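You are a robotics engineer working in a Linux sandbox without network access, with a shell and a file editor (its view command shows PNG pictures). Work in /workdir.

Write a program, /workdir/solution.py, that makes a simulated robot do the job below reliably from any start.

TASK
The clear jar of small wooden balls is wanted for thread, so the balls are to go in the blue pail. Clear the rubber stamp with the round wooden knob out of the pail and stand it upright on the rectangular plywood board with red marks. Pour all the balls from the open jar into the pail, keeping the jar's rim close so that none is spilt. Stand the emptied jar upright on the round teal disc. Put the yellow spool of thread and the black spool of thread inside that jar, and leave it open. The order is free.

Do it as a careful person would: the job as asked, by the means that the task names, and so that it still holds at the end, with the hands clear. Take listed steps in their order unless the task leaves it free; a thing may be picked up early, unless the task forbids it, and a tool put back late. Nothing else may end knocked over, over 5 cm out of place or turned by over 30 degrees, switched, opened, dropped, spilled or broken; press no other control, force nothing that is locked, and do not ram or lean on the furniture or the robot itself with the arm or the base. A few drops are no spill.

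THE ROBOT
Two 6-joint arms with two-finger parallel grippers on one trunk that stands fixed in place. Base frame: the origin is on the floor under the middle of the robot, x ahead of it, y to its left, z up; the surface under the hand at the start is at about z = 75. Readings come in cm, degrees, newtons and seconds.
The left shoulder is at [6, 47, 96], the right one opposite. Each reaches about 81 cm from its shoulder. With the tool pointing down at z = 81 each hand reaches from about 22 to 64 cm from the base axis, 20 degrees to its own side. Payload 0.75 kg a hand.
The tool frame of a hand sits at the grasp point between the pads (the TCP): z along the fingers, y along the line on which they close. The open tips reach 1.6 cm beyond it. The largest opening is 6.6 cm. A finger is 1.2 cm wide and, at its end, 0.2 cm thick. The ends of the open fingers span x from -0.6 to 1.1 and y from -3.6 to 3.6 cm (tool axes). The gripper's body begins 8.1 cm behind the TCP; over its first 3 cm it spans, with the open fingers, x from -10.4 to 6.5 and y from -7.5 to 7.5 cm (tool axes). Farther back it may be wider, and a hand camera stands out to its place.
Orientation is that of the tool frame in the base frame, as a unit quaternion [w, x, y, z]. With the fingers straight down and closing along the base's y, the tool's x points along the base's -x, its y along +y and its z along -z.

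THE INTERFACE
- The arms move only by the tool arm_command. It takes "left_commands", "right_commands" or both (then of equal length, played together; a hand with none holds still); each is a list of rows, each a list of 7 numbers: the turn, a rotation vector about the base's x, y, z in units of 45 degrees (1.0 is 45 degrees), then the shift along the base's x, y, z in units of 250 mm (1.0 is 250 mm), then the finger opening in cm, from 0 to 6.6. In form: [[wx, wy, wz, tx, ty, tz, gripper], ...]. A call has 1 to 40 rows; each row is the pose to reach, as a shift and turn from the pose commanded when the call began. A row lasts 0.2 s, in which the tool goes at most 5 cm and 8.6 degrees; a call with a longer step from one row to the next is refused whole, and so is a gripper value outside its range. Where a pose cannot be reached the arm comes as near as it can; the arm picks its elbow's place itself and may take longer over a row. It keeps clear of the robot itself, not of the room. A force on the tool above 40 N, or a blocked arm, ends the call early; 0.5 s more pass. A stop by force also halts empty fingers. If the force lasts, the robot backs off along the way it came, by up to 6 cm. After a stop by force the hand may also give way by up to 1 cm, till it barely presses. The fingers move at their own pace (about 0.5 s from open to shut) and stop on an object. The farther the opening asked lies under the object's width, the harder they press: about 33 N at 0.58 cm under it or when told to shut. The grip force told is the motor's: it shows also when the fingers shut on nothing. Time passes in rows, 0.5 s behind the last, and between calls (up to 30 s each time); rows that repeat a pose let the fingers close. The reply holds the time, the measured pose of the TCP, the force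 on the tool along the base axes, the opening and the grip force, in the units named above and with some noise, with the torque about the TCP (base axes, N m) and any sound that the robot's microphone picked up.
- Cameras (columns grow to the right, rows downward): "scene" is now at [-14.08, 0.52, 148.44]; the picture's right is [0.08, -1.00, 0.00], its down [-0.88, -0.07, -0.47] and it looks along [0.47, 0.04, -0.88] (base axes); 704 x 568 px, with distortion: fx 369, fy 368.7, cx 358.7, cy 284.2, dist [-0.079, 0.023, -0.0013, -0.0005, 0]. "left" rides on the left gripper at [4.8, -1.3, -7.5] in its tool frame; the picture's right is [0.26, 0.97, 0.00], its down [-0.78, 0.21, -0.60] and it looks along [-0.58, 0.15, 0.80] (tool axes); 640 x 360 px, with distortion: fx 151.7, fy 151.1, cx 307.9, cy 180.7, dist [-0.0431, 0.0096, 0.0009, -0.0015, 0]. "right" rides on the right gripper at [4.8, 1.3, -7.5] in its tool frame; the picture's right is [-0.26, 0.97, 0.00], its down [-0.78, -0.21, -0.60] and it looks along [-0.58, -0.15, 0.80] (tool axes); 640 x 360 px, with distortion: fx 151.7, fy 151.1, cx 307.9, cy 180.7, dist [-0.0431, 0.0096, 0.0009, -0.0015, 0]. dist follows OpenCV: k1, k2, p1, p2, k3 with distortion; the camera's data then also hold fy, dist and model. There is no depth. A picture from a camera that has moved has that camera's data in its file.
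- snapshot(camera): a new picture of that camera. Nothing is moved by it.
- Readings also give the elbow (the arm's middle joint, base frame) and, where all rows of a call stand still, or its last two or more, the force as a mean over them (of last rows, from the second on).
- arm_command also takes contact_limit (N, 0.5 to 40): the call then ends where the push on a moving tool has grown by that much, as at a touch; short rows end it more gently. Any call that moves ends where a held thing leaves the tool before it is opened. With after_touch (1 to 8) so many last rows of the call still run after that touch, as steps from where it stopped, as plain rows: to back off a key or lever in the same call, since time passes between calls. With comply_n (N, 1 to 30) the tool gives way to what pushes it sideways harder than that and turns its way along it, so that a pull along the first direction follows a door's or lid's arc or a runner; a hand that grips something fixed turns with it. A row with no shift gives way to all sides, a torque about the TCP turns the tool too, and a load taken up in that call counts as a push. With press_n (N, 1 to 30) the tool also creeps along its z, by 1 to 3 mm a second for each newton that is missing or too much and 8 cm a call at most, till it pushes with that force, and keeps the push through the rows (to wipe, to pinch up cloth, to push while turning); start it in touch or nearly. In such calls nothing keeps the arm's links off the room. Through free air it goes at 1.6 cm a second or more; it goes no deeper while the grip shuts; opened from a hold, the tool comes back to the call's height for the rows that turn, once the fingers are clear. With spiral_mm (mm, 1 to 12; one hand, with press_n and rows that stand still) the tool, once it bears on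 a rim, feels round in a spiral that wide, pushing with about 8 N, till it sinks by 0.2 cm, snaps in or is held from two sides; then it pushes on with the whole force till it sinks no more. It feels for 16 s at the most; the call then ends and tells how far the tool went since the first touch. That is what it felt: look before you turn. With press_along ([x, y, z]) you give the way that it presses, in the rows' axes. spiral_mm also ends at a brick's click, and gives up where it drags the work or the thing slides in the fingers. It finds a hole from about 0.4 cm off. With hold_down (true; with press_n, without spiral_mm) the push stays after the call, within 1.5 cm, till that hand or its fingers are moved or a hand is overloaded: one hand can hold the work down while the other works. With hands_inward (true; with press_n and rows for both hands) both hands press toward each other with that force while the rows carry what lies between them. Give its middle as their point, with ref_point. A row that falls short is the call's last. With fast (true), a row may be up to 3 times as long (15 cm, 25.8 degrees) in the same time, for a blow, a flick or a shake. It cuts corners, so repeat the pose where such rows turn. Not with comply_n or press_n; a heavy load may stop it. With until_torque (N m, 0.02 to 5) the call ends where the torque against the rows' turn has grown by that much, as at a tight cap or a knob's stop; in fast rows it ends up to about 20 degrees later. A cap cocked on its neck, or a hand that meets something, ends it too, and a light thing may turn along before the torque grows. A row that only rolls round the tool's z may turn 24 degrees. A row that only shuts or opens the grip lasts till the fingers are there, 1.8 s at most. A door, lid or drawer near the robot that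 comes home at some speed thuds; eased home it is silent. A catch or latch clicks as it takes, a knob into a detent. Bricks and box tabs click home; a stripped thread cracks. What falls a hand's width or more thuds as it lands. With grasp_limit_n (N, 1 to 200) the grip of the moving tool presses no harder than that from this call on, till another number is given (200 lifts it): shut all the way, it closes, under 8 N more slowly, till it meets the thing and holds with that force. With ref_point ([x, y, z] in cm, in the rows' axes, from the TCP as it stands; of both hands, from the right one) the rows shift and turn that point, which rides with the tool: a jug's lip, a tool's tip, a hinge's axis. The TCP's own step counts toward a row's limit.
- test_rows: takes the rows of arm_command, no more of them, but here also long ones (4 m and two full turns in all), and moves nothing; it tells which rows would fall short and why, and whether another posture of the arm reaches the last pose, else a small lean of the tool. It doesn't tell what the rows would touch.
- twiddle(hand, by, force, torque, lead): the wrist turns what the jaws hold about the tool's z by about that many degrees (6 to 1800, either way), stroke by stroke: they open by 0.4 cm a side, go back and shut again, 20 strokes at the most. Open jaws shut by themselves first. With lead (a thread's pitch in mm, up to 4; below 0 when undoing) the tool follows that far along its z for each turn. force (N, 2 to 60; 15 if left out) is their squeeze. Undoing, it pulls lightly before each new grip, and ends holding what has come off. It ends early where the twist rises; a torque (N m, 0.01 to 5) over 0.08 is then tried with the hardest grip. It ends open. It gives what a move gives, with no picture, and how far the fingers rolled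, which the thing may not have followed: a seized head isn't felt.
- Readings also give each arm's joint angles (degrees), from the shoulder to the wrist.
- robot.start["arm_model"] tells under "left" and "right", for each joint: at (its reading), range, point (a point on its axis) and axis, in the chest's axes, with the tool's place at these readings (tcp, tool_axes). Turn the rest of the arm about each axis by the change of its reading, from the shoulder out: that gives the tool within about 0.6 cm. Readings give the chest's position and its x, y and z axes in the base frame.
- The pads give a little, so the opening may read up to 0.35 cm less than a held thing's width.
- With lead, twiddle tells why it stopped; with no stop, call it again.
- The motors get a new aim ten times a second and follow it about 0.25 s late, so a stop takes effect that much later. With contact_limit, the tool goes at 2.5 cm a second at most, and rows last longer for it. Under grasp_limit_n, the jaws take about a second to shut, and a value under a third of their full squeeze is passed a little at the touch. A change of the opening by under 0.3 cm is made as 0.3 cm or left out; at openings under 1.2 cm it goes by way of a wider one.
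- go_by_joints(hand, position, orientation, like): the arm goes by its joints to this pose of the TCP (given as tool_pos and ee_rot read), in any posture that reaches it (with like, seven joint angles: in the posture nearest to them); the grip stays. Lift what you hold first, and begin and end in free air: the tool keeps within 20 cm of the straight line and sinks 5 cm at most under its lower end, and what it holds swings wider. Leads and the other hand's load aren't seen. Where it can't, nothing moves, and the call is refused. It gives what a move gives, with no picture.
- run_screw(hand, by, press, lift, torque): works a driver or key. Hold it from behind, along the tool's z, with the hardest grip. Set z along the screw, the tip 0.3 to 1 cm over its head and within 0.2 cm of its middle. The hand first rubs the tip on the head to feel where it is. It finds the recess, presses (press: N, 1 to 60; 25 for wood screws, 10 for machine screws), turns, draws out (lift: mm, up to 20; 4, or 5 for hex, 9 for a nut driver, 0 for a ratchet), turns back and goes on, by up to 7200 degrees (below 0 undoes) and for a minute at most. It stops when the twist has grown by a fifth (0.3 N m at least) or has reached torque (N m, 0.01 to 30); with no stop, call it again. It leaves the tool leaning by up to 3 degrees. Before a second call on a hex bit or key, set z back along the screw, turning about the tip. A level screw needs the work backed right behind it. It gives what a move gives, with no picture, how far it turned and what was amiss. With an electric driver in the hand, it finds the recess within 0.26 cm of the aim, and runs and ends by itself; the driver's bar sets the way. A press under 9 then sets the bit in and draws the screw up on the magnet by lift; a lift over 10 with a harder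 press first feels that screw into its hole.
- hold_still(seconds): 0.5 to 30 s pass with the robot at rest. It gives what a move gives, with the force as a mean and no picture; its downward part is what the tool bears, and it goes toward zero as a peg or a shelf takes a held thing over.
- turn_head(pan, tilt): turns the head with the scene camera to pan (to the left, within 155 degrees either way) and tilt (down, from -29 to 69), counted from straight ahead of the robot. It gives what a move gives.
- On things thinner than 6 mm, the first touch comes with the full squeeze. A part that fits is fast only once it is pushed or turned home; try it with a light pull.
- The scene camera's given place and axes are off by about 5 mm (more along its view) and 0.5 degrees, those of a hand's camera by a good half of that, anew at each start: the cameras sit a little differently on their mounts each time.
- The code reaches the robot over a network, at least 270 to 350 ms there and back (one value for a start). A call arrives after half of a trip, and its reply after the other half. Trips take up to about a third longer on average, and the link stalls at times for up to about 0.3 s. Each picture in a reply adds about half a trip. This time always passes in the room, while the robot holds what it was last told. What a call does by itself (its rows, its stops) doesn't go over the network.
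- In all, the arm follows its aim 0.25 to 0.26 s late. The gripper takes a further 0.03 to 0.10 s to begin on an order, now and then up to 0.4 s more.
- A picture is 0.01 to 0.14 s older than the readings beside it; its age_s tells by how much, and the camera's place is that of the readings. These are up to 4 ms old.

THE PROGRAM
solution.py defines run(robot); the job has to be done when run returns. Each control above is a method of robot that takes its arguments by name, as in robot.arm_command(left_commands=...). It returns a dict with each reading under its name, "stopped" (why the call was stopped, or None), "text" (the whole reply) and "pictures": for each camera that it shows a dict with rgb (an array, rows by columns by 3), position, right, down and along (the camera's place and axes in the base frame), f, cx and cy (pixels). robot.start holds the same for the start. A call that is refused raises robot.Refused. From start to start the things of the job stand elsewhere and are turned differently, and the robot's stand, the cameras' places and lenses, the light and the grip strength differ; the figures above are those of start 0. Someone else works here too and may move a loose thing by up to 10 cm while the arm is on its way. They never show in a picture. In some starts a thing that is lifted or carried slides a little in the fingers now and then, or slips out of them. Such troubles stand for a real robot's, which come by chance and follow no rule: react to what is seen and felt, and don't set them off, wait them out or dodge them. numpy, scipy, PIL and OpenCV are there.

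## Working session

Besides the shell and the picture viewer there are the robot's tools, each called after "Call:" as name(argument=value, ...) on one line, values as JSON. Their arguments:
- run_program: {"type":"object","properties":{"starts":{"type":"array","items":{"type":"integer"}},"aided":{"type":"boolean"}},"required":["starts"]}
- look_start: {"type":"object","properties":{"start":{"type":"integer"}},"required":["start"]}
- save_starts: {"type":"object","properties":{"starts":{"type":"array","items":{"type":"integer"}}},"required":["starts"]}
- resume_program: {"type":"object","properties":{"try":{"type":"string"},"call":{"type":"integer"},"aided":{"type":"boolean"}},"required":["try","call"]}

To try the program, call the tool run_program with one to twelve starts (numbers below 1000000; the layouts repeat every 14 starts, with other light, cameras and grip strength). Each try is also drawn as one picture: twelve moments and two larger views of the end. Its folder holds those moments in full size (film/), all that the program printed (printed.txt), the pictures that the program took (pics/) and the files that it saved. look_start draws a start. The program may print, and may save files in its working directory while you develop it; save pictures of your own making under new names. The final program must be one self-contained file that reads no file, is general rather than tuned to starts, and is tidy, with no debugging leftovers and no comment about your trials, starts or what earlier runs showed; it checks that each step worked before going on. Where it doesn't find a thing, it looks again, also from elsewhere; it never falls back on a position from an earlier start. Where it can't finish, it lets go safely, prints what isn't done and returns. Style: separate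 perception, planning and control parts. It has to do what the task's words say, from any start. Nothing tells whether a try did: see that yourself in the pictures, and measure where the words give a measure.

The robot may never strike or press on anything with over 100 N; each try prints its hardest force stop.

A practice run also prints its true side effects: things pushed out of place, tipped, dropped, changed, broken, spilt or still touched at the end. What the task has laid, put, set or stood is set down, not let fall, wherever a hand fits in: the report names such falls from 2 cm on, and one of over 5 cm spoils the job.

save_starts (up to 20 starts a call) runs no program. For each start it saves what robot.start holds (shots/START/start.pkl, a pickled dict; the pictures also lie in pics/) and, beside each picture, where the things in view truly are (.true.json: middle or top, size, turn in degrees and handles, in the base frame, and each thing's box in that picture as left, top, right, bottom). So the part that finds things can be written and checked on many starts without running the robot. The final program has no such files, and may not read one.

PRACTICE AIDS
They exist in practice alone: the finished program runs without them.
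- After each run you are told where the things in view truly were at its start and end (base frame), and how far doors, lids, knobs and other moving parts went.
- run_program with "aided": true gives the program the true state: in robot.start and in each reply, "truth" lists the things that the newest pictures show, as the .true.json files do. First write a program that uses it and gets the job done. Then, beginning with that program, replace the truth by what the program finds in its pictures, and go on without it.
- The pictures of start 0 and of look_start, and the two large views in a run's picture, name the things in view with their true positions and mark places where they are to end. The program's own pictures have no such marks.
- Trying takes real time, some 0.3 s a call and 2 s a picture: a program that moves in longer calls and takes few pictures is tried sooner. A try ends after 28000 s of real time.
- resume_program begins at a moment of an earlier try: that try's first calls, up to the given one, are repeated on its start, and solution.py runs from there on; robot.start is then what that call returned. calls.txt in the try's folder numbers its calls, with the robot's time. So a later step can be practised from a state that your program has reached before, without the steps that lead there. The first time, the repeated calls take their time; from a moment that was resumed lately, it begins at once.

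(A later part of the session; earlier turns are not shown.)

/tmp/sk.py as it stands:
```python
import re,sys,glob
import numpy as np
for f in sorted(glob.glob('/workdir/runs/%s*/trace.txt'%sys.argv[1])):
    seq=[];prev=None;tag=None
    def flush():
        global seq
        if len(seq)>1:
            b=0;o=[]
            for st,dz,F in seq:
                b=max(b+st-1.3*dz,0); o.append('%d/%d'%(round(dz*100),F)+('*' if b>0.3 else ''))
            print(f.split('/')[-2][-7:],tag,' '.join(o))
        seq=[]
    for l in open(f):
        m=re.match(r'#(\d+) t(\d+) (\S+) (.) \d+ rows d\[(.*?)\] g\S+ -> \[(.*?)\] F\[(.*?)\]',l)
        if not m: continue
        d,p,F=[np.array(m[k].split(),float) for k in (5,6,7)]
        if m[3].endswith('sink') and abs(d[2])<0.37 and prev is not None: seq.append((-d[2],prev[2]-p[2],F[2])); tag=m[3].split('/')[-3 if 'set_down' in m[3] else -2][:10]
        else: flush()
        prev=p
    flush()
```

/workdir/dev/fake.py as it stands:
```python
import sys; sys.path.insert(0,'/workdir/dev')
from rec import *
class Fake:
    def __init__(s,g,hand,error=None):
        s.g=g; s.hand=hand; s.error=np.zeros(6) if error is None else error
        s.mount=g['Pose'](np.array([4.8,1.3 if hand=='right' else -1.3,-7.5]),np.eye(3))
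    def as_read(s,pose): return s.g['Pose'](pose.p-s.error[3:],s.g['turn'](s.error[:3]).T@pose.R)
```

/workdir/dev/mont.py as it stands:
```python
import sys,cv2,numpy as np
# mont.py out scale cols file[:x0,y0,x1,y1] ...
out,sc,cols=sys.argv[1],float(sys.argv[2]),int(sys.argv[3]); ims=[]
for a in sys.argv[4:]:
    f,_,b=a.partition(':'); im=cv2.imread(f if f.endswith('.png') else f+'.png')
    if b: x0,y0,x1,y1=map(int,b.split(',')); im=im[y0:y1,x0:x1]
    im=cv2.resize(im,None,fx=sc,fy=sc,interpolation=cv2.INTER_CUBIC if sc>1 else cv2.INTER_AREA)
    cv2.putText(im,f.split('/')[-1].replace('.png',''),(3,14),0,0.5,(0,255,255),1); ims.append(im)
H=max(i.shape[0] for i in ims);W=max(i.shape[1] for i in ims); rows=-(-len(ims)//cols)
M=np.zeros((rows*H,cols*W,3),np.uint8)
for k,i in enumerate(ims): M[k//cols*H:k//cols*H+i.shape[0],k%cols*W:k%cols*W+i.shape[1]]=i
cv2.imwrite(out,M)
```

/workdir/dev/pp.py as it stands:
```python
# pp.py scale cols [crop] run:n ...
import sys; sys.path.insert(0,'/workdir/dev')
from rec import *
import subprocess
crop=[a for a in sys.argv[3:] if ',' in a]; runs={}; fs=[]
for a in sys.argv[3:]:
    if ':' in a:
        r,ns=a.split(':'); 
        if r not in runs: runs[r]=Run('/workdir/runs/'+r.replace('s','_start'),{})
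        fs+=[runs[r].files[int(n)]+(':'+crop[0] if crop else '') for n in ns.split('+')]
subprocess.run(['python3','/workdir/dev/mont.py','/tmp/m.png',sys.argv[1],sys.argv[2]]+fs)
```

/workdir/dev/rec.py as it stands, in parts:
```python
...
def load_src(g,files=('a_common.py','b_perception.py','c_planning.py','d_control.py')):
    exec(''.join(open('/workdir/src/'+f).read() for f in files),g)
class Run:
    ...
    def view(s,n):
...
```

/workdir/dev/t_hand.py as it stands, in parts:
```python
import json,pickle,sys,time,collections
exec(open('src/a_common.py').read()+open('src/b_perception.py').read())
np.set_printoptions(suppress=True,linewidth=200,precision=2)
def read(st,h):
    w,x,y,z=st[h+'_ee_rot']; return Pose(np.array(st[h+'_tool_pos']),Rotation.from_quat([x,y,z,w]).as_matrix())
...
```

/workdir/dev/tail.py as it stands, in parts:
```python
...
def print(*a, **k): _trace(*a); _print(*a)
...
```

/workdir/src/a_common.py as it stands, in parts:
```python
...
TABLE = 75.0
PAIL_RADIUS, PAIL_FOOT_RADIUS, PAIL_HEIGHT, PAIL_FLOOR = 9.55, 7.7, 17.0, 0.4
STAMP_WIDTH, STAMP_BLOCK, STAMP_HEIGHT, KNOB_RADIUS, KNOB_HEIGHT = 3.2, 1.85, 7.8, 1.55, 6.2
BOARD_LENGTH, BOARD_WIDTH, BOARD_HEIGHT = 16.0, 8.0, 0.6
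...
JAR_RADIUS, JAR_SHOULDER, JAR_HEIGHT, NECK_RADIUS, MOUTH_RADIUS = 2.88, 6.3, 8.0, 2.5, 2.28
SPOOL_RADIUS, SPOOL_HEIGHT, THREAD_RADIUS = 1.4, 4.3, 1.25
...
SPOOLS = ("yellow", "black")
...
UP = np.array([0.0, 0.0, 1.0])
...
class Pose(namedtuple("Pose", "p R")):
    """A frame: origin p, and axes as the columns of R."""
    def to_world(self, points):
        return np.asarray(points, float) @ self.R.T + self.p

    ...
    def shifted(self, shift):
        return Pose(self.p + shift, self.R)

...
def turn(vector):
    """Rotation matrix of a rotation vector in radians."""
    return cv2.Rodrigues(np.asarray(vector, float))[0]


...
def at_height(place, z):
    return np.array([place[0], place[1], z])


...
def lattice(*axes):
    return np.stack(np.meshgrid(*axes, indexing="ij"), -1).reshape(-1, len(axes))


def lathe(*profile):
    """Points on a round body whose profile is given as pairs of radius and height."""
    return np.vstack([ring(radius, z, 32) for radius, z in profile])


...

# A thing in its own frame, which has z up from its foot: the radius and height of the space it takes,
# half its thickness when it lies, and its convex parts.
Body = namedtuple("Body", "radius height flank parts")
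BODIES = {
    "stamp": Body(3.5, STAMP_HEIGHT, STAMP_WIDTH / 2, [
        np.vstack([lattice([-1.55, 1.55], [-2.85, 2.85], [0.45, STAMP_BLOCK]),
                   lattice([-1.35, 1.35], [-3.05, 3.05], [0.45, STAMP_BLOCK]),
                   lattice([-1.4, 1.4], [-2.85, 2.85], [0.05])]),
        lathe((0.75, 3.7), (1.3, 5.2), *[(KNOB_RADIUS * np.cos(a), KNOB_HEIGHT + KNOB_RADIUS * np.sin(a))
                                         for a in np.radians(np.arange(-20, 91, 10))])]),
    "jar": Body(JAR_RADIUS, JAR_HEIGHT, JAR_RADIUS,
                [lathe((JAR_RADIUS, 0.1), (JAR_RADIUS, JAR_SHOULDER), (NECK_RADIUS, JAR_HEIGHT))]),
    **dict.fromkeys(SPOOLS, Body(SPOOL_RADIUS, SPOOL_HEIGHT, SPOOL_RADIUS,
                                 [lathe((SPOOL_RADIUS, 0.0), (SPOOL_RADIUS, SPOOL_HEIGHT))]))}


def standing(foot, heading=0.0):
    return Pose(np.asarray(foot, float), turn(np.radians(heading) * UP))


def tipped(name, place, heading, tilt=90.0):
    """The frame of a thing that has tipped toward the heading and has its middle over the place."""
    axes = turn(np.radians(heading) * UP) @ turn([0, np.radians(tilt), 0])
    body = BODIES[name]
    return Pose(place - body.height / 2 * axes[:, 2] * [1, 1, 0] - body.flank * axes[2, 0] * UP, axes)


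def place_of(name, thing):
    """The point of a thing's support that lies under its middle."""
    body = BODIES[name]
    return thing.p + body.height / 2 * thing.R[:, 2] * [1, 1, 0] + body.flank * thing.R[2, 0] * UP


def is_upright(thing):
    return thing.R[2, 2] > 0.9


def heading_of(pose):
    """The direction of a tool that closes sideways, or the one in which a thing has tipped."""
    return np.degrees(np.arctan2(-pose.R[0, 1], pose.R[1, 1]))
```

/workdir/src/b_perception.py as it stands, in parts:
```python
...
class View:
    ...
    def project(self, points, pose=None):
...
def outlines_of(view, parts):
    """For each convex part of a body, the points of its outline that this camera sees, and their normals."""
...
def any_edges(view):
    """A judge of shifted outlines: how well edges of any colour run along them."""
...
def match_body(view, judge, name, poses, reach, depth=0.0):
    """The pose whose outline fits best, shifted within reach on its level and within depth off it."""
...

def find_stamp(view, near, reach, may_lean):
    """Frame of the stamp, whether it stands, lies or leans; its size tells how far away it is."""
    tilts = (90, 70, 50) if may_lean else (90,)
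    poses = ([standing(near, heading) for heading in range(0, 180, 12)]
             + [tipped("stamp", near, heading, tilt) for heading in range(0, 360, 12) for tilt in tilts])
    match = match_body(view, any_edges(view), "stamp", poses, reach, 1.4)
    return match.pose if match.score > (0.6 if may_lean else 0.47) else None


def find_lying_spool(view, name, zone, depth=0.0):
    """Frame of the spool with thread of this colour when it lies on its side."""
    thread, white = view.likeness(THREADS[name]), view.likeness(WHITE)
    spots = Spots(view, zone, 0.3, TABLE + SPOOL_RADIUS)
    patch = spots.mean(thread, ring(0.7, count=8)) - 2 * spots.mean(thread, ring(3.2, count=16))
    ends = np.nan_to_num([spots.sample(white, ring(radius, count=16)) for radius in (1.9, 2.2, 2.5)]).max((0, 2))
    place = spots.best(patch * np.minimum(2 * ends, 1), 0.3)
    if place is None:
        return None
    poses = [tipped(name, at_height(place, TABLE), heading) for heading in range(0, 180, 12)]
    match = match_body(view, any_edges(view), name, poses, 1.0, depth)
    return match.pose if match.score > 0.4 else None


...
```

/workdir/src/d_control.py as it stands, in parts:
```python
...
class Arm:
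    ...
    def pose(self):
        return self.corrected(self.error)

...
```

Call:
run_program(starts=[8,0,11,18])

```text
start 8: the program ran to its end; ended at 258 s after 150 calls; force stops 0; side effects: none; picture: runs/012_start8/film.png
truly, at the start (base frame, cm): price stamp middle [42.0, 7.0, 79.3], turned -90.0 degrees; plywood offcut middle [43.9, 35.1, 75.3], turned 100.0 degrees; craft ball jar middle [49.3, -29.3, 79.0], turned 57.0 degrees; slop pail middle [42.0, 7.0, 83.5], turned -90.0 degrees; teal wooden round middle [46.3, -10.5, 75.2], turned 165.0 degrees; thread spool middle [38.6, -24.5, 77.1], turned 2.0 degrees; thread spool middle [37.5, -7.1, 77.1], turned -54.0 degrees; craft ball jar lid middle [40.0, -33.0, 75.6], turned -90.0 degrees
truly, at the end (base frame, cm): price stamp middle [43.7, 34.7, 79.5], turned -60.0 degrees; plywood offcut middle [43.9, 35.1, 75.3], turned 100.0 degrees; craft ball jar middle [46.7, -10.2, 79.5], turned 87.0 degrees; slop pail middle [42.0, 7.0, 83.5], turned -90.0 degrees; teal wooden round middle [46.3, -10.5, 75.3], turned 165.0 degrees; thread spool middle [46.8, -10.1, 78.0], turned 9.0 degrees; thread spool middle [46.6, -10.2, 82.3], turned -16.0 degrees; craft ball jar lid middle [40.0, -33.0, 75.6], turned -90.0 degrees
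truly, parts that move: battery box lid turns from 0 (shut) to 150 (open) degrees: -0 at the start, -0 to -0 on the way, -0 at the end; decoupage glue bottle flip lid turns from 0 (shut) to 165 (open) degrees: -0 at the start, -0 to -0 on the way, -0 at the end; brown paint bottle flip lid turns from 0 (shut) to 165 (open) degrees: -0 at the start, -0 to -0 on the way, -0 at the end
Setback: the black spool is no longer where it was.
The job is done.
calls 150 real 381 s cpu 20 s

start 0: the program ran to its end; ended at 222 s after 87 calls; force stops 0; side effects: stamp tipped; stamp was dropped, not set down; picture: runs/012_start0/film.png
truly, at the start (base frame, cm): price stamp middle [33.3, 2.9, 79.3], turned 14.0 degrees; plywood offcut middle [38.2, 24.9, 75.3], turned -58.0 degrees; craft ball jar middle [44.6, -37.4, 79.0], turned 88.0 degrees; slop pail middle [33.3, 2.9, 83.5], turned 14.0 degrees; teal wooden round middle [40.1, -15.0, 75.2], turned 83.0 degrees; thread spool middle [29.7, -14.0, 77.1], turned 68.0 degrees; thread spool middle [37.5, -30.6, 77.1], turned -92.0 degrees; craft ball jar lid middle [35.0, -38.0, 75.6], turned -90.0 degrees
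truly, at the end (base frame, cm): price stamp middle [30.0, 2.2, 77.7], turned -150.0 degrees; plywood offcut middle [38.2, 24.9, 75.3], turned -58.0 degrees; craft ball jar middle [44.6, -37.4, 79.0], turned 88.0 degrees; slop pail middle [33.1, 3.0, 83.5], turned 14.0 degrees; teal wooden round middle [40.1, -15.0, 75.2], turned 83.0 degrees; thread spool middle [29.7, -14.0, 77.1], turned 68.0 degrees; thread spool middle [37.5, -30.6, 77.1], turned -92.0 degrees; craft ball jar lid middle [35.0, -38.0, 75.6], turned -90.0 degrees; battery box lid middle [52.3, 45.5, 76.9], turned to -0.0 degrees (shut 0.0, open 150.0); fairy light battery box middle [52.5, 44.7, 75.9], turned -90.0 degrees; white marker cap middle [53.2, -41.3, 75.8], turned 2.0 degrees; white paint marker middle [53.0, -35.9, 75.7], turned 2.0 degrees
truly, parts that move: battery box lid turns from 0 (shut) to 150 (open) degrees: -0 at the start, -0 to -0 on the way, -0 at the end; fairy light switch slides from 0 (shut) to 6 (open) mm: 0 at the start, 0 to 0 on the way, 0 at the end
Setback: the stamp slipped out of the fingers.
Setback: the stamp is no longer where it was.
Setback: there is no room for the hand with the stamp.
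Setback: the stamp lies where the hand cannot take it.
Setback: the stamp lies where the hand cannot take it.
Setback: the stamp lies where the hand cannot take it.
Setback: the stamp lies where the hand cannot take it.
Setback: the stamp lies where the hand cannot take it.
Not done: standing the stamp on the board; pouring the balls into the pail; standing the jar on the disc; putting the yellow spool in the jar; putting the black spool in the jar.
calls 87 real 274 s cpu 60 s

start 11: the program ran to its end; ended at 381 s after 199 calls; force stops 0; side effects: spool on the floor; picture: runs/012_start11/film.png
truly, at the start (base frame, cm): price stamp middle [47.0, 12.0, 79.3], turned -90.0 degrees; plywood offcut middle [51.1, 41.6, 75.3], turned 86.0 degrees; craft ball jar middle [50.9, -19.8, 79.0], turned 106.0 degrees; slop pail middle [47.0, 12.0, 83.5], turned -90.0 degrees; teal wooden round middle [47.8, -4.8, 75.2], turned 173.0 degrees; thread spool middle [35.2, -10.0, 77.1], turned 11.0 degrees; thread spool middle [44.0, -17.7, 77.1], turned -132.0 degrees
truly, at the end (base frame, cm): price stamp middle [51.3, 41.3, 79.5], turned -56.0 degrees; plywood offcut middle [51.3, 41.5, 75.3], turned 86.0 degrees; craft ball jar middle [47.4, -5.5, 79.5], turned 63.0 degrees; slop pail middle [47.0, 11.9, 83.5], turned -90.0 degrees; teal wooden round middle [47.8, -4.8, 75.3], turned 174.0 degrees; thread spool middle [47.8, -5.4, 78.0], turned 9.0 degrees; thread spool middle [6.9, -50.9, 2.1], turned -172.0 degrees; craft ball jar lid middle [45.0, -28.0, 75.6], turned -90.0 degrees
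truly, parts that move: battery box lid turns from 0 (shut) to 150 (open) degrees: -0 at the start, -0 to -0 on the way, -0 at the end; decoupage glue bottle flip lid turns from 0 (shut) to 165 (open) degrees: -0 at the start, -0 to -0 on the way, -0 at the end; brown paint bottle flip lid turns from 0 (shut) to 165 (open) degrees: -0 at the start, -0 to -0 on the way, -0 at the end
Setback: the black spool is no longer where it was.
Setback: the black spool lies where the hand cannot take it.
Setback: the black spool lies where the hand cannot take it.
Setback: the black spool lies where the hand cannot take it.
Setback: the black spool lies where the hand cannot take it.
Setback: the black spool lies where the hand cannot take it.
Setback: the black spool lies where the hand cannot take it.
Not done: putting the black spool in the jar.
calls 199 real 595 s cpu 47 s

start 18: the program ran to its end; ended at 402 s after 220 calls; force stops 0; side effects: spool is still touched; picture: runs/012_start18/film.png
truly, at the start (base frame, cm): price stamp middle [39.2, 17.2, 79.3], turned -85.0 degrees; plywood offcut middle [35.0, 40.4, 75.3], turned 52.0 degrees; craft ball jar middle [48.4, -17.0, 79.0], turned 175.0 degrees; slop pail middle [39.2, 17.2, 83.5], turned -85.0 degrees; teal wooden round middle [43.2, -6.6, 75.2], turned 88.0 degrees; thread spool middle [30.9, -10.1, 77.1], turned -15.0 degrees; thread spool middle [40.8, -18.5, 77.1], turned 53.0 degrees
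truly, at the end (base frame, cm): price stamp middle [35.0, 40.4, 79.5], turned -56.0 degrees; plywood offcut middle [35.0, 40.4, 75.3], turned 52.0 degrees; craft ball jar middle [43.7, -6.3, 79.5], turned 109.0 degrees; slop pail middle [39.2, 17.2, 83.5], turned -85.0 degrees; teal wooden round middle [43.2, -6.6, 75.3], turned 88.0 degrees; thread spool middle [43.5, -5.7, 78.0], turned -36.0 degrees; thread spool middle [29.4, -47.5, 109.2], turned 12.0 degrees; craft ball jar lid middle [40.0, -28.0, 75.6], turned -90.0 degrees
truly, parts that move: battery box lid turns from 0 (shut) to 150 (open) degrees: -0 at the start, -0 to -0 on the way, -0 at the end; decoupage glue bottle flip lid turns from 0 (shut) to 165 (open) degrees: -0 at the start, -0 to -0 on the way, -0 at the end; brown paint bottle flip lid turns from 0 (shut) to 165 (open) degrees: -0 at the start, -0 to -0 on the way, -0 at the end
Setback: the disc is no longer where it was.
Setback: the yellow spool is no longer where it was.
Setback: the black spool lies where the hand cannot take it.
Setback: the black spool lies where the hand cannot take it.
Setback: the black spool lies where the hand cannot take it.
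Setback: the black spool lies where the hand cannot take it.
Setback: the black spool lies where the hand cannot take it.
Setback: the black spool lies where the hand cannot take it.
Setback: the black spool lies where the hand cannot take it.
Not done: putting the black spool in the jar.
calls 220 real 744 s cpu 51 s
```

```bash
cd /workdir; for s in 11 18; do echo == $s; grep -n "black\|Setback\|rests" runs/012_start$s/trace.txt | grep -v things | cut -c1-170 | head -14; done; echo; awk '/sight black/{f=1} f' runs/012_start11/trace.txt | head -60 | cut -c1-190
```

```text
== 11
139:   . rests True [48.07 -5.9  88.1 ]
151:   . sight black 0.5989610385149717 (array([ 44.25, -18.1 ,  75.42]), 0, 0)
155:   . sight black 0.7112791612744331 (array([ 44.25, -18.21,  74.97]), 0, 0)
175:   . rests False [48.15 -5.75 85.3 ]
192:   . sight black 0.3068916589642564 None
193:Setback: the black spool is no longer where it was.
208:Setback: the black spool lies where the hand cannot take it.
222:Setback: the black spool lies where the hand cannot take it.
236:Setback: the black spool lies where the hand cannot take it.
250:Setback: the black spool lies where the hand cannot take it.
264:Setback: the black spool lies where the hand cannot take it.
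278:Setback: the black spool lies where the hand cannot take it.
282:Not done: putting the black spool in the jar.
== 18
93:Setback: the disc is no longer where it was.
130:Setback: the yellow spool is no longer where it was.
164:   . rests False [44.11 -6.03 84.94]
177:   . sight black 0.6698993334236244 (array([ 41.53, -18.35,  75.05]), 0, 0)
180:   . sight black 0.7457314813509583 (array([ 41.51, -18.39,  74.98]), 0, 0)
206:   . rests False [44.11 -5.92 85.36]
225:Setback: the black spool lies where the hand cannot take it.
239:Setback: the black spool lies where the hand cannot take it.
253:Setback: the black spool lies where the hand cannot take it.
267:Setback: the black spool lies where the hand cannot take it.
281:Setback: the black spool lies where the hand cannot take it.
295:Setback: the black spool lies where the hand cannot take it.
309:Setback: the black spool lies where the hand cannot take it.
313:Not done: putting the black spool in the jar.

   . sight black 0.5989610385149717 (array([ 44.25, -18.1 ,  75.42]), 0, 0)
#120 t217 stow/take/settle r 3 rows d[ 0.24 -0.19 -5.1 ] g4.8 -> [ 43.85 -17.23  83.11] F[3. 3. 5.] w4.76
#121 t218 stow/take/settle r 1 rows d[ 0.13 -0.14 -0.48] g4.8 -> [ 43.93 -17.5   82.41] F[-0. -0.  5.] w4.76
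#122 stow/take/look snapshot right
   . sight black 0.7112791612744331 (array([ 44.25, -18.21,  74.97]), 0, 0)
#123 t220 stow/take/settle r 2 rows d[-0.02  0.01 -2.12] g4.8 -> [ 43.99 -17.41  80.56] F[2. 4. 5.] w4.76
#124 t221 stow/take/settle r 1 rows d[-0.02 -0.08 -0.26] g4.8 -> [ 43.93 -17.44  80.27] F[-1. -1.  3.] w4.76
#125 t223 take/grasp/set_opening r 2 rows d[0. 0. 0.] g0.0 -> [ 43.98 -17.57  80.23] F[-2. -1.  4.] w2.65
#126 t225 stow/take/withdraw r 6 rows d[0.   0.   9.03] g0.0 -> [ 43.49 -17.89  86.96] F[ -2.  -2. -10.] w2.65
#127 t227 stow/put_in_jar/travel r 8 rows d[ 4.61 11.62  7.08] g0.0 -> [48.67 -6.37 95.6 ] F[-17. -16.  -4.] w2.65
#128 put_in_jar/look_at_jar/look snapshot right
   . located [-1.23  0.69 -1.48] [ 0.45 -0.69 -0.11] matches 48 
   . jar [47.88 -5.94 75.5 ] 0.15472485942225303 [48.02 -5.87 75.5 ]
#129 t231 stow/put_in_jar/settle r 5 rows d[-1.22  1.18 -5.02] g0.0 -> [47.27 -4.96 90.71] F[-19. -20.  -4.] w2.65
#130 put_in_jar/look_at_jar/look snapshot right
   . located [-2.05  0.4  -1.99] [ 0.67 -0.68 -0.07] matches 59 
   . jar [47.95 -5.94 75.5 ] 0.16207919009896213 [47.88 -5.94 75.5 ]
#131 t234 stow/put_in_jar/settle r 1 rows d[ 0.01 -0.23 -1.54] g0.0 -> [47.25 -4.87 89.76] F[5. 5. 7.] w2.65
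#132 t235 stow/put_in_jar/settle r 1 rows d[ 0.15 -0.29 -0.62] g0.0 -> [47.42 -5.23 89.03] F[4. 5. 6.] w2.65
#133 t236 stow/put_in_jar/sink r 2 rows d[-0.02  0.07 -2.18] g0.0 -> [47.49 -5.19 86.91] F[4. 4. 6.] w2.65
#134 t237 stow/put_in_jar/sink r 1 rows d[-0.09  0.03 -0.35] g0.0 -> [47.46 -5.25 86.43] F[1. 0. 5.] w2.65
#135 t238 stow/put_in_jar/sink r 1 rows d[-0.06  0.09 -0.35] g0.0 -> [47.43 -5.2  86.07] F[4. 4. 6.] w2.65
#136 t239 stow/put_in_jar/sink r 1 rows d[-0.03  0.04 -0.35] g0.0 -> [47.4  -5.2  85.74] F[5. 3. 6.] w2.65
#137 t240 stow/put_in_jar/sink r 1 rows d[-0.    0.04 -0.35] g0.0 -> [47.48 -5.07 85.37] F[16. 15. 12.] w2.65
   . rests False [48.15 -5.75 85.3 ]
#138 t242 put_in_jar/release/set_opening r 2 rows d[0. 0. 0.] g3.2 -> [47.36 -5.06 85.21] F[5. 5. 4.] w3.26
#139 t243 stow/put_in_jar/set_opening r 2 rows d[0. 0. 0.] g2.0 -> [47.37 -5.05 85.15] F[7. 6. 7.] w2.65
#140 t245 stow/put_in_jar/withdraw r 3 rows d[0. 0. 5.] g2.0 -> [46.97 -5.39 87.6 ] F[-5. -4. -9.] w2.65
#141 t250 look_around/park/travel r 22 rows d[-17.64 -40.93  24.47] g2.0 -> [ 29.68 -45.89 114.8 ] F[ -7.   2. -12.] w2.65
#142 t252 look_around/park/travel r 4 rows d[-0.35 -0.43 -2.73] g2.0 -> [ 29.31 -46.33 112.21] F[-10.   2. -12.] w2.65
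#143 work/look_around/head_view snapshot scene
   . thread [np.float64(2.8400866572169137), np.float64(0.0)]
   . things {'pail': [47.7, 11.6], 'board': [51.8, 41.2], 'disc': [48.3, -5.1], 'stamp': [51.9, 41.3], 'jar': [48.0, -5.8]} unseen {'stamp'} ['balls', 'jar', 'stamp', 'yellow']
#144 t256 stow/need/travel r 10 rows d[ 0.81  7.82 -8.83] g2.0 -> [ 30.15 -38.48 103.47] F[8. 3. 6.] w2.65
#145 stow/need/look snapshot right
   . located [-0.78  1.76 -1.37] [ 0.34 -0.74  0.01] matches 13 
#146 t260 need/park/travel r 10 rows d[-0.54 -7.72  8.65] g2.0 -> [ 29.61 -46.12 112.04] F[ -9.   1. -11.] w2.65
#147 t265 stow/take/travel r 18 rows d[ 28.54  18.61 -22.  ] g4.8 -> [ 58.29 -27.56  90.21] F[4. 1. 5.] w4.76 heard=thud, thud
#148 t266 stow/take/settle r 2 rows d[-0.14  0.05 -2.17] g4.8 -> [ 58.19 -27.56  87.98] F[4. 2. 5.] w4.76
#149 stow/take/look snapshot right
   . located [-0.82 -0.75 -1.37] [ 1.08 -0.51  0.15] matches 50 
   . sight black 0.3068916589642564 None
Setback: the black spool is no longer where it was.
#150 t272 look_around/park/travel r 18 rows d[-29.27 -18.96  23.9 ] g4.8 -> [ 29.22 -46.56 111.6 ] F[12.  2.  6.] w4.76
#151 work/look_around/head_view snapshot scene
   . thread [np.float64(2.898727746716477), np.float64(0.0)]
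   . things {'pail': [47.7, 11.6], 'board': [51.8, 41.2], 'disc': [48.3, -5.1], 'stamp': [51.9, 41.3], 'jar': [48.0, -5.9], 'black': [58.6, -28.3]} unseen {'black', 'stamp'} ['balls', 'jar',
#152 t277 stow/need/travel r 11 rows d[ 0.49  7.87 -8.44] g4.8 -> [ 29.42 -38.68 103.35] F[7. 4. 7.] w4.76
#153 stow/need/look snapshot right
   . located [-1.3   1.91 -1.78] [ 0.55 -0.49  0.2 ] matches 21 
#154 t281 stow/need/travel r 7 rows d[ 3.36 14.34 -0.13] g4.8 -> [ 32.39 -24.61 102.84] F[-8. -9. -5.] w4.76
#155 stow/need/look snapshot right
   . located [-1.26  1.5  -1.37] [ 0.66 -0.47 -0.07] matches 66 
#156 t284 stow/need/travel r 7 rows d[ 2.46 16.51  0.53] g4.8 -> [ 35.02  -8.29 103.4 ] F[ -8. -10.  -3.] w4.76
#157 stow/need/look snapshot right
   . located [-1.39  1.28 -1.14] [ 0.5  -0.59 -0.  ] matches 87 
#158 t290 need/park/travel r 16 rows d[ -5.62 -38.12   8.57] g4.8 -> [ 29.77 -45.83 112.1 ] F[10.  2.  4.] w4.76
Setback: the black spool lies where the hand cannot take it.
#159 work/look_around/head_view snapshot scene
   . thread [np.float64(2.8403541644496353), np.float64(0.0)]
```

```bash
cd /workdir && grep -n "def put_in_jar" -A34 src_v9/e_job.py; sed -n 126,143p runs/012_start11/trace.txt | cut -c1-170; python3 /tmp/sk.py 01 | grep "put_in\|stow"; grep -h "rests" runs/01*/trace.txt | tr -d '\n'
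```

```text
276:    def put_in_jar(self):
277-        arm, grip = self.right, self.right.held
278-        jar, others = self.things["jar"], without(self.things, "jar")
279-        heading = heading_of(plan_reach(arm, grip, jar + 6 * UP, 3.5, others))
280-        aside = plan_view(arm, jar + 4 * UP, heading, 70, 21)
281-        arm.travel(aside, self.things)
282-        self.look_at_jar(3.0, self.survey)
283-        arm.settle(grip.tool_pose(self.things["jar"] + (JAR_HEIGHT + 2.0) * UP, heading), 0.6)
284-        self.look_at_jar(1.0, self.survey)
285-        pose = grip.tool_pose(self.things["jar"] + (JAR_HEIGHT + 0.6) * UP, heading)
286-        arm.settle(pose, 0.25)
287-        tips = pose.to_world([PAD_X, 0, TIP])[2]
288-        pose = pose.shifted((jar[2] + JAR_HEIGHT + ABOVE_MOUTH - tips) * UP)
289-        rests = arm.sink(pose, 1.2)
290-        note("rests", rests, arm.pose.p - pose.p)
291-        arm.look()
292-        arm.release(arm.width + 0.6)
293-        if not rests:
294-            arm.set_opening(2.0)
295-        arm.withdraw()
296-        arm.opening = OPEN
297-        arm.travel(aside, self.things)
298-        view = self.look_at_jar(2.0, self.survey)
299-        area = thread_area(view, self.things["jar"], grip.name)
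300-        note("thread", {name: thread_area(view, self.things["jar"], name) for name in SPOOLS})
301-        if area < 0.5:
302-            raise Setback(f"the {grip.name} spool is not in the jar")
303-        self.done.add(grip.name)
304-
305-    # Carrying on after a setback.
306-
307-    def attempt(self, task, *arguments):
308-        for _ in range(ATTEMPTS):
309-            try:
310-                task(*arguments)
#101 t185 stow/put_in_jar/settle r 5 rows d[-0.29  0.98 -4.46] g0.0 -> [47.74 -5.21 90.96] F[-21. -20.  -4.] w2.65
#102 put_in_jar/look_at_jar/look snapshot right
   . located [-2.06  0.51 -2.01] [ 0.74 -0.64 -0.03] matches 61 
   . jar [47.88 -6.12 75.5 ] 0.17624967042789902 [47.88 -6.05 75.5 ]
#103 t187 stow/put_in_jar/settle r 2 rows d[-0.51 -0.19 -1.78] g0.0 -> [47.27 -5.27 88.78] F[11. 12.  4.] w2.65
#104 t188 stow/put_in_jar/settle r 1 rows d[ 0.06 -0.07  0.41] g0.0 -> [47.19 -5.22 88.74] F[ 4.  5. -0.] w2.65
#105 t189 stow/put_in_jar/settle r 1 rows d[ 0.14 -0.12  0.45] g0.0 -> [47.23 -5.31 88.68] F[ 8.  9. -2.] w2.65
#106 t190 stow/put_in_jar/settle r 1 rows d[ 0.1  -0.03  0.51] g0.0 -> [47.22 -5.51 88.4 ] F[13. 13. -3.] w2.65
#107 t192 stow/put_in_jar/settle r 1 rows d[0.11 0.17 0.79] g0.0 -> [47.32 -5.56 88.81] F[-2. -2. -9.] w2.65
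#108 t193 stow/put_in_jar/sink r 2 rows d[ 0.01  0.22 -2.  ] g0.0 -> [47.57 -5.32 87.74] F[20. 19.  0.] w2.65
#109 t194 stow/put_in_jar/sink r 1 rows d[-0.24 -0.02 -0.35] g0.0 -> [47.36 -5.37 87.68] F[-4. -4. -5.] w2.65
#110 t195 stow/put_in_jar/sink r 1 rows d[-0.03  0.03 -0.35] g0.0 -> [47.35 -5.37 87.82] F[-6. -7. -3.] w2.65
#111 t196 stow/put_in_jar/sink r 1 rows d[-0.02  0.03 -0.35] g0.0 -> [47.33 -5.26 88.13] F[-18. -17.  -3.] w2.65
   . rests True [48.07 -5.9  88.1 ]
#112 t198 put_in_jar/release/set_opening r 2 rows d[0. 0. 0.] g3.2 -> [47.33 -5.23 88.15] F[-13. -14.  -2.] w3.26
#113 t199 stow/put_in_jar/withdraw r 3 rows d[0. 0. 5.] g3.2 -> [47.32 -5.15 92.23] F[-12. -14.  -7.] w3.26
#114 t205 look_around/park/travel r 22 rows d[-18.06 -41.21  19.8 ] g3.2 -> [ 29.16 -46.1  113.63] F[ -7.  -0. -11.] w3.26
#115 t206 look_around/park/travel r 3 rows d[ 0.1  -0.26 -1.6 ] g3.2 -> [ 29.35 -46.34 112.16] F[ -9.   2. -11.] w3.26
start10 put_in_jar 1/6* 69/4 10/5 34/3 17/1
start10 put_in_jar 45/6 45/4 27/5 2/6
start12 put_in_jar 42/6 26/5 36/5 15/6
start12 put_in_jar 40/6 52/5 14/8 4/14*
start13 put_in_jar 44/5 29/5 39/5 30/4
start13 put_in_jar 40/5 50/6 17/4
start15 put_in_jar 51/6 37/6 26/5 16/6
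start15 put_in_jar 38/6 45/6 25/7 3/8 2/10
start16 put_in_jar 42/6 37/5 35/6 10/6
start16 put_in_jar 35/6 35/5 34/5 6/8
start17 put_in_jar 34/6 39/6 41/6
start17 put_in_jar 29/5 42/5 36/5
start20 put_in_jar 59/2 14/4 33/5
start20 put_in_jar 45/5 32/5 26/6 18/6
start21 put_in_jar 38/5 35/6 29/6
start21 put_in_jar 39/6 45/3 30/5
start11 put_in_jar 6/-5 -14/-3* -31/-3*
start11 put_in_jar 48/5 36/6 33/6 37/12
start18 put_in_jar 46/5 33/4 29/5 48/5 52/0
start18 put_in_jar 47/3 46/3 40/3 17/4 32/5 38/5 22/4 4/3
_start8 put_in_jar 41/1 -6/-4* -35/-3*
_start8 put_in_jar 5/1 41/0 47/0 10/3 86/4 5/4 14/3* 3/3* 0/5*
   . rests False [-0.04  0.01 -0.04]   . rests False [ 0.01 -0.02  0.1 ]   . rests False [ 0.03 -0.   -0.03]   . rests True [0.24 0.07 0.2 ]   . rests False [-0.1  -0.03 -0.2 ]   . rests False [-0.17 -0.1   0.08]   . rests False [ 0.11 -0.02 -0.04]   . rests True [0.02 0.03 0.1 ]   . rests False [ 0.04 -0.01  0.02]   . rests False [0.04 0.05 0.07]   . rests False [ 0.1  -0.08  0.05]   . rests False [-0.03 -0.02  0.01]   . rests False [0.09 0.07 0.03]   . rests False [ 0.04 -0.01  0.04]   . rests False [-0.08 -0.    0.08]   . rests False [-0.03  0.02 -0.01]   . rests True [48.07 -5.9  88.1 ]   . rests False [48.15 -5.75 85.3 ]   . rests False [44.11 -6.03 84.94]   . rests False [44.11 -5.92 85.36]   . rests True [ 47.01 -10.64  88.07]   . rests True [ 47.39 -10.38  85.46]
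```

```bash
cd /workdir && sed -n 5,75p runs/012_start0/trace.txt | grep -v "things\|located" | cut -c1-170
```

```text
#4 t10 clear_stamp/seek_stamp/travel l 17 rows d[  3.63 -41.46 -13.77] g6.6 -> [ 33.63   5.52 101.02] F[ 12. -17.   4.] w6.6
#5 clear_stamp/seek_stamp/look snapshot left
   . rim [33.46  3.7  92.65] 0.5735657 [33.41  3.47 75.  ]
   . sight stamp 0.7737305638412454 (array([33.42,  3.39, 75.2 ]), 102, 0)
#6 t17 clear_stamp/take/settle l 6 rows d[-0.85 -3.13 -9.04] g5.4 -> [32.69  2.89 93.25] F[-6.  9.  0.] w5.4
#7 t18 clear_stamp/take/settle l 1 rows d[ 0.07 -0.45 -1.41] g5.4 -> [32.69  2.42 91.56] F[-10.  17.  -4.] w5.4
#8 clear_stamp/take/look snapshot left
   . sight stamp 0.8350393401524661 (array([33.44,  3.37, 75.6 ]), 102, 0)
#9 t21 clear_stamp/take/settle l 4 rows d[ 0.11  0.02 -5.3 ] g5.4 -> [32.89  1.94 86.77] F[ 2. -3.  6.] w5.4
#10 t22 clear_stamp/take/settle l 1 rows d[-0.11  0.49 -0.53] g5.4 -> [32.7   2.37 86.02] F[ 2. -6.  4.] w5.4
#11 clear_stamp/take/look snapshot left
   . sight stamp 0.7978512106842426 (array([33.64,  3.5 , 75.2 ]), 105, 0)
#12 t24 clear_stamp/take/settle l 2 rows d[ 0.3   0.17 -3.14] g5.4 -> [32.9   2.48 83.14] F[ 2. -4.  5.] w5.4
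#13 t25 clear_stamp/take/settle l 1 rows d[ 0.07  0.07 -0.3 ] g5.4 -> [33.    2.61 82.76] F[-1.  0.  4.] w5.4
#14 t27 take/grasp/set_opening l 2 rows d[0. 0. 0.] g0.0 -> [33.03  2.71 82.56] F[ 1. -2.  5.] w2.97
#15 t29 clear_stamp/take/withdraw l 4 rows d[0.   0.   6.75] g0.0 -> [32.72  3.35 86.79] F[-2.  2. -9.] w2.97
#16 t31 clear_stamp/stand_stamp/travel l 15 rows d[ 4.44 21.72  6.97] g0.0 -> [ 33.22   2.7  100.09] F[-4.  6. -3.] w0.0 stopped in row 5 (left hand): the held thing left
#17 t32 stand_stamp/travel/check_hold r hold_still -> [ 29.97 -47.11 111.99] F[-3.  0. -3.] w6.6
Setback: the stamp slipped out of the fingers.
#18 t37 look_around/park/travel l 19 rows d[-3.91 43.53 12.21] g0.0 -> [ 29.19  46.17 112.97] F[ -9.   0. -11.] w0.0
#19 work/look_around/head_view snapshot scene
#20 t42 clear_stamp/seek_stamp/travel l 16 rows d[  3.53 -41.37 -10.23] g6.6 -> [ 33.08   4.74 101.77] F[  9. -14.   4.] w6.57
#21 clear_stamp/seek_stamp/look snapshot left
   . rim [33.35  3.86 92.34] 0.5838907 [33.22  3.55 75.  ]
   . sight stamp 0.4724997502071075 None
#22 t49 clear_stamp/seek_stamp/travel l 9 rows d[ 3.48 22.24  1.42] g6.6 -> [ 36.34  26.88 103.79] F[12. -8.  5.] w6.57
#23 clear_stamp/seek_stamp/look snapshot left
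   . sight stamp 0.36016338135143733 None
#24 t54 clear_stamp/seek_stamp/travel l 8 rows d[  7.54 -16.33  -1.01] g6.6 -> [ 43.59  11.15 103.01] F[-9.  8. -2.] w6.57
#25 clear_stamp/seek_stamp/look snapshot left
   . sight stamp 0.30623292526769413 None
#26 t59 clear_stamp/seek_stamp/travel l 6 rows d[-9.97  5.25 -0.14] g6.6 -> [ 34.02  15.79 102.26] F[ 12. -12.   6.] w6.57
#27 clear_stamp/seek_stamp/look snapshot left
   . sight stamp 0.37144924631658394 None
#28 t64 clear_stamp/seek_stamp/travel l 6 rows d[-10.2   -5.49   0.65] g6.6 -> [ 23.97  10.48 102.95] F[  8. -12.   3.] w6.57
#29 clear_stamp/seek_stamp/look snapshot left
   . sight stamp 0.37678491276099096 None
#30 t68 clear_stamp/seek_stamp/travel l 6 rows d[ -0.08 -11.99  -0.11] g6.6 -> [ 23.59  -1.31 103.29] F[-7. 18. -8.] w6.57
#31 clear_stamp/seek_stamp/look snapshot left
   . sight stamp 0.5200652349696231 (array([30.84,  3.11, 74.4 ]), -144, 90)
   . raise [43.76 33.2  75.  ] False 21.490164182391517 70.0 [-1.25  2.37  0.93]
#32 t75 raise_up/take/travel l 12 rows d[ 10.55   3.38 -15.51] g6.0 -> [34.09  1.96 88.34] F[ 2. -4.  6.] w5.97
#33 t76 raise_up/take/settle l 2 rows d[ 0.05  0.14 -2.56] g6.0 -> [34.13  2.1  85.67] F[ 2. -4.  6.] w5.97
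#34 raise_up/take/look snapshot left
   . sight stamp 0.6563042692975214 (array([30.74,  2.25, 75.2 ]), -156, 90)
#35 t79 raise_up/take/settle l 3 rows d[-0.07 -0.88 -4.85] g6.0 -> [33.88  1.78 80.34] F[-8. 15.  3.] w5.97
#36 t80 raise_up/take/settle l 1 rows d[ 0.15 -0.54  0.44] g6.0 -> [34.04  1.28 80.51] F[-5.  9.  2.] w5.97
#37 raise_up/take/look snapshot left
   . sight stamp 0.40648501132190534 None
Setback: the stamp is no longer where it was.
#38 t83 work/recover/withdraw l 5 rows d[0.   0.   7.85] g6.0 -> [34.01  1.27 86.57] F[-0.  3. -8.] w5.97
#39 t88 look_around/park/travel l 22 rows d[-4.51 44.9  24.76] g6.0 -> [ 30.04  45.26 113.73] F[11. -2.  8.] w5.97
#40 work/look_around/head_view snapshot scene
#41 t94 clear_stamp/seek_stamp/travel l 17 rows d[  2.93 -40.48 -11.97] g6.6 -> [ 32.86   5.04 100.49] F[ 11. -17.   4.] w6.57
#42 clear_stamp/seek_stamp/look snapshot left
   . rim [33.09  3.87 92.99] 0.5801429 [33.23  3.54 75.  ]
   . sight stamp 0.476096658308238 None
#43 t101 clear_stamp/seek_stamp/travel l 9 rows d[ 3.82 21.9   2.67] g6.6 -> [ 36.54  26.64 103.9 ] F[10. -8.  5.] w6.57
#44 clear_stamp/seek_stamp/look snapshot left
   . sight stamp 0.41245937608031197 None
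```

```bash
cd /workdir && python3 dev/pp.py 1.6 3 170,20,470,260 012s0:11+21+31+34+37+42
```

```text
(no output)
```

View /tmp/m.png

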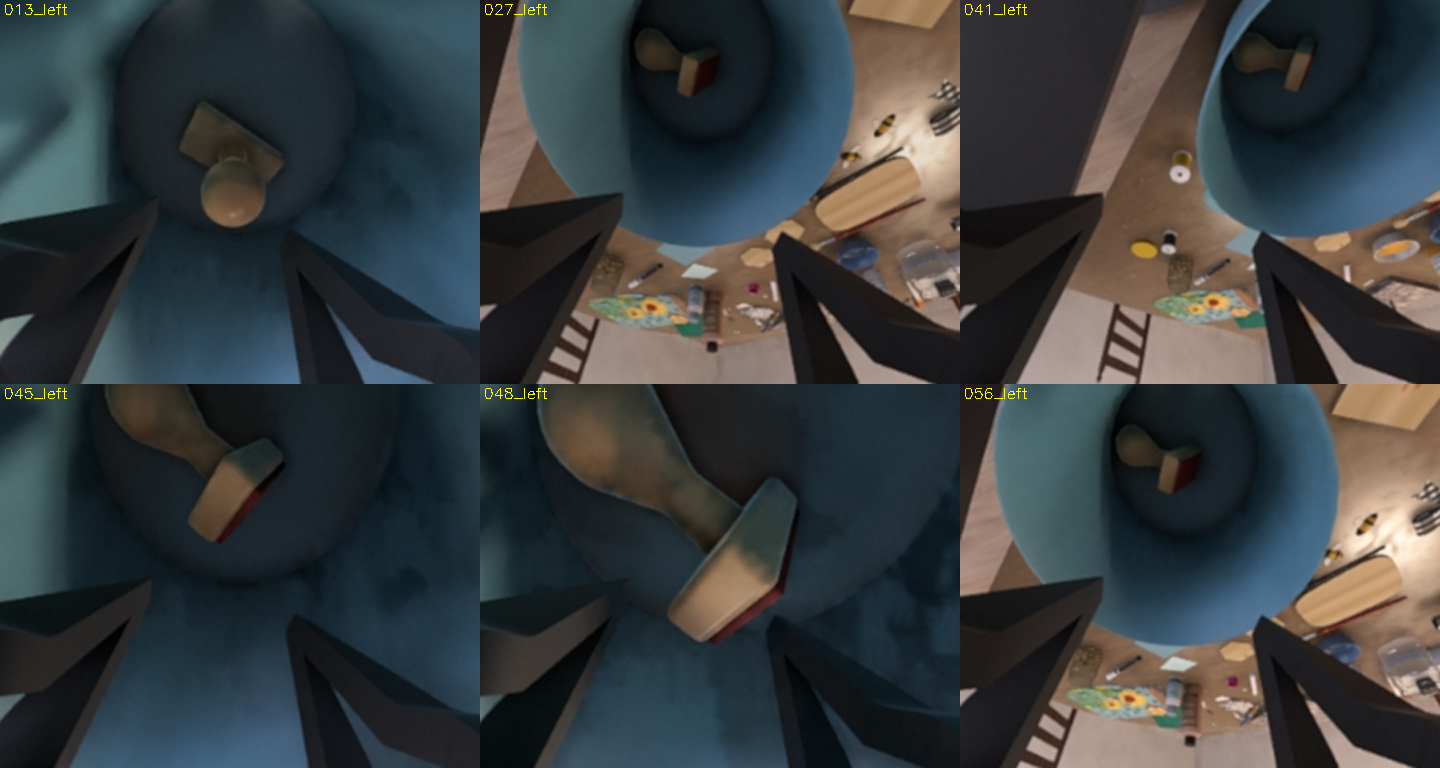

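```bash
cd /workdir && python3 - <<'E'
s=open('src/a_common.py').read()
a=s.index("# A thing in its own frame")
s=s[:a]+'''# A thing in its own frame, which has z up from its foot: the radius and height of the space it takes,
# and its convex parts.
Body = namedtuple("Body", "radius height parts")
BODIES = {
    "stamp": Body(3.5, STAMP_HEIGHT, [
        np.vstack([lattice([-1.55, 1.55], [-2.85, 2.85], [0.45, STAMP_BLOCK]),
                   lattice([-1.35, 1.35], [-3.05, 3.05], [0.45, STAMP_BLOCK]),
                   lattice([-1.4, 1.4], [-2.85, 2.85], [0.0])]),
        lathe((0.75, 3.7), (1.3, 5.2), *[(KNOB_RADIUS * np.cos(a), KNOB_HEIGHT + KNOB_RADIUS * np.sin(a))
                                         for a in np.radians(np.arange(-20, 91, 10))])]),
    "jar": Body(JAR_RADIUS, JAR_HEIGHT,
                [lathe((JAR_RADIUS, 0.0), (JAR_RADIUS, JAR_SHOULDER), (NECK_RADIUS, JAR_HEIGHT))]),
    **dict.fromkeys(SPOOLS, Body(SPOOL_RADIUS, SPOOL_HEIGHT,
                                 [lathe((SPOOL_RADIUS, 0.0), (SPOOL_RADIUS, SPOOL_HEIGHT))]))}

# How a thing can come to rest, as the tilt of its axis and its roll about that axis.
UPRIGHT, ON_SIDE, ON_END = (0, 0), (90, 0), (109, 90)
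LEANING = [(tilt, roll) for tilt in (50, 70, 125) for roll in (0, 90)]


def standing(foot, heading=0.0):
    return Pose(np.asarray(foot, float), turn(np.radians(heading) * UP))


def resting(name, place, heading, rest):
    """The frame of a thing that has tipped toward the heading and has its middle over the place."""
    tilt, roll = np.radians(rest)
    thing = Pose(np.zeros(3), turn(np.radians(heading) * UP) @ turn([0, tilt, 0]) @ turn(roll * UP))
    return thing.shifted(place - place_of(name, thing))


def place_of(name, thing):
    """The point of a thing's support that lies under its middle."""
    body = BODIES[name]
    return at_height(thing.to_world(body.height / 2 * UP), thing.to_world(np.vstack(body.parts))[:, 2].min())


def rest_of(thing):
    return round(np.degrees(np.arccos(min(thing.R[2, 2], 1)))), 90 * int(abs(thing.R[2, 1]) > 0.5)


def is_upright(thing):
    return thing.R[2, 2] > 0.9


def direction_of(vector):
    return np.degrees(np.arctan2(vector[1], vector[0]))


def heading_of(pose):
    """The direction of a tool that closes sideways."""
    return direction_of(np.cross(pose.R[:, 1], UP))
'''
s=s.replace("STAMP_WIDTH, STAMP_BLOCK, STAMP_HEIGHT, KNOB_RADIUS, KNOB_HEIGHT = 3.2, 1.85,","STAMP_BLOCK, STAMP_HEIGHT, KNOB_RADIUS, KNOB_HEIGHT = 1.85,")
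open('src/a_common.py','w').write(s)

s=open('src/b_perception.py').read()
a=s.index("def find_stamp"); b=s.index("def find_lying_spool")
s=s[:a]+'''def find_stamp(view, near, reach, rests):
    """Frame of the stamp, which rests in one of these ways; its size tells how far away it is."""
    poses = [resting("stamp", near, heading, rest)
             for rest in rests for heading in range(0, 180 if rest == UPRIGHT else 360, 12)]
    match = match_body(view, any_edges(view), "stamp", poses, reach, 1.4)
    return match.pose if match.score > 0.46 else None


'''+s[b:]
s=s.replace("[tipped(name, at_height(place, TABLE), heading) for heading","[resting(name, at_height(place, TABLE), heading, ON_SIDE) for heading")
open('src/b_perception.py','w').write(s)
E
cat > /tmp/draw.py <<'E'
def draw(view,name,pose,img=None,col=(0,255,0),S=3):
    if img is None: img=cv2.resize(view.rgb.astype(np.uint8)[...,::-1],None,fx=S,fy=S,interpolation=cv2.INTER_CUBIC)
    if pose is not None:
      for pts,_ in outlines_of(view,[pose.to_world(p) for p in BODIES[name].parts]):
        for u,v in view.project(pts): cv2.circle(img,(int((u+.5)*S),int((v+.5)*S)),1,col,-1)
    return img
def crop(view,img,point,size=240,S=3):
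    u,v=((view.project(point)+.5)*S).astype(int); u=min(max(u,0),img.shape[1]); v=min(max(v,0),img.shape[0])
    pad=cv2.copyMakeBorder(img,size,size,size,size,cv2.BORDER_CONSTANT)
    return pad[v+size//2:v+size//2+size,u+size//2:u+size//2+size].copy()
def sheet(tiles,cols=5):
    while len(tiles)%cols: tiles.append(tiles[0]*0)
    cv2.imwrite('/tmp/m.png',np.vstack([np.hstack(tiles[i:i+cols]) for i in range(0,len(tiles),cols)]))
E
cp /tmp/draw.py dev/draw.py
cat > /tmp/ts4.py <<'E'
import sys,glob,time; sys.path.insert(0,'/workdir/dev')
from fake import *
load_src(globals()); exec(open('/workdir/dev/draw.py').read())
np.set_printoptions(suppress=True,precision=2,linewidth=200); tiles=[]
for run,ns,near in (('012_start0',(21,31,34,37,42),(31,3,75.4)),('009_start8',(23,26),(43.5,7,75.4)),('010_start14',(22,25),(33,1,75.4)),('012_start0',(5,),(33,3,75.4))):
    r=Run('/workdir/runs/'+run,globals()); near=np.array(near)
    for n in ns:
        v=r.view(n); sc=[]
        for rest in [UPRIGHT,ON_SIDE,(104,90),ON_END,*LEANING]:
            find_stamp(v,near,4,[rest]); sc.append(v.score)
        t=time.time(); p=find_stamp(v,near,7,[UPRIGHT,ON_SIDE,ON_END,*LEANING])
        print(run,n,np.array(sc),'->',rest_of(p),place_of('stamp',p),round(direction_of(p.R[:,2])),'%.2f t%.1f'%(v.score,time.time()-t))
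        tiles.append(crop(v,draw(v,'stamp',p),p.to_world(3.9*UP),300))
sheet(tiles)
E
python3 /tmp/ts4.py
```

```text
012_start0 21 [0.41 0.48 0.78 0.79 0.52 0.43 0.49 0.4  0.48 0.59] -> (109, 90) [30.48  3.06 75.8 ] -150 0.79 t6.3
012_start0 31 [0.44 0.52 0.73 0.75 0.39 0.51 0.46 0.38 0.45 0.49] -> (109, 90) [30.36  2.9  74.8 ] -150 0.75 t6.1
012_start0 34 [0.41 0.65 0.73 0.72 0.45 0.33 0.49 0.4  0.5  0.38] -> (90, 0) [30.76  2.21 75.2 ] -156 0.65 t6.3
012_start0 37 [0.3  0.42 0.54 0.69 0.4  0.38 0.42 0.32 0.44 0.27] -> (109, 90) [30.47  2.72 76.2 ] -147 0.69 t6.6
012_start0 42 [0.45 0.47 0.76 0.76 0.51 0.48 0.5  0.37 0.46 0.56] -> (109, 90) [30.33  2.73 75.6 ] -147 0.76 t6.1
009_start8 23 [0.56 0.79 0.41 0.43 0.55 0.41 0.76 0.41 0.52 0.53] -> (90, 0) [44.1   6.42 74.6 ] -12 0.79 t6.1
009_start8 26 [0.51 0.79 0.34 0.39 0.44 0.28 0.64 0.34 0.53 0.37] -> (90, 0) [43.98  6.47 74.6 ] -12 0.79 t5.9
010_start14 22 [0.49 0.77 0.4  0.46 0.51 0.41 0.73 0.43 0.51 0.47] -> (90, 0) [32.79  1.61 75.6 ] -111 0.77 t6.3
010_start14 25 [0.38 0.73 0.39 0.44 0.55 0.36 0.7  0.2  0.54 0.51] -> (90, 0) [32.96  1.26 74.8 ] -111 0.73 t6.2
012_start0 5 [0.77 0.39 0.41 0.45 0.46 0.44 0.47 0.39 0.56 0.54] -> (0, 0) [33.4   3.37 76.  ] 0 0.77 t5.8
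```

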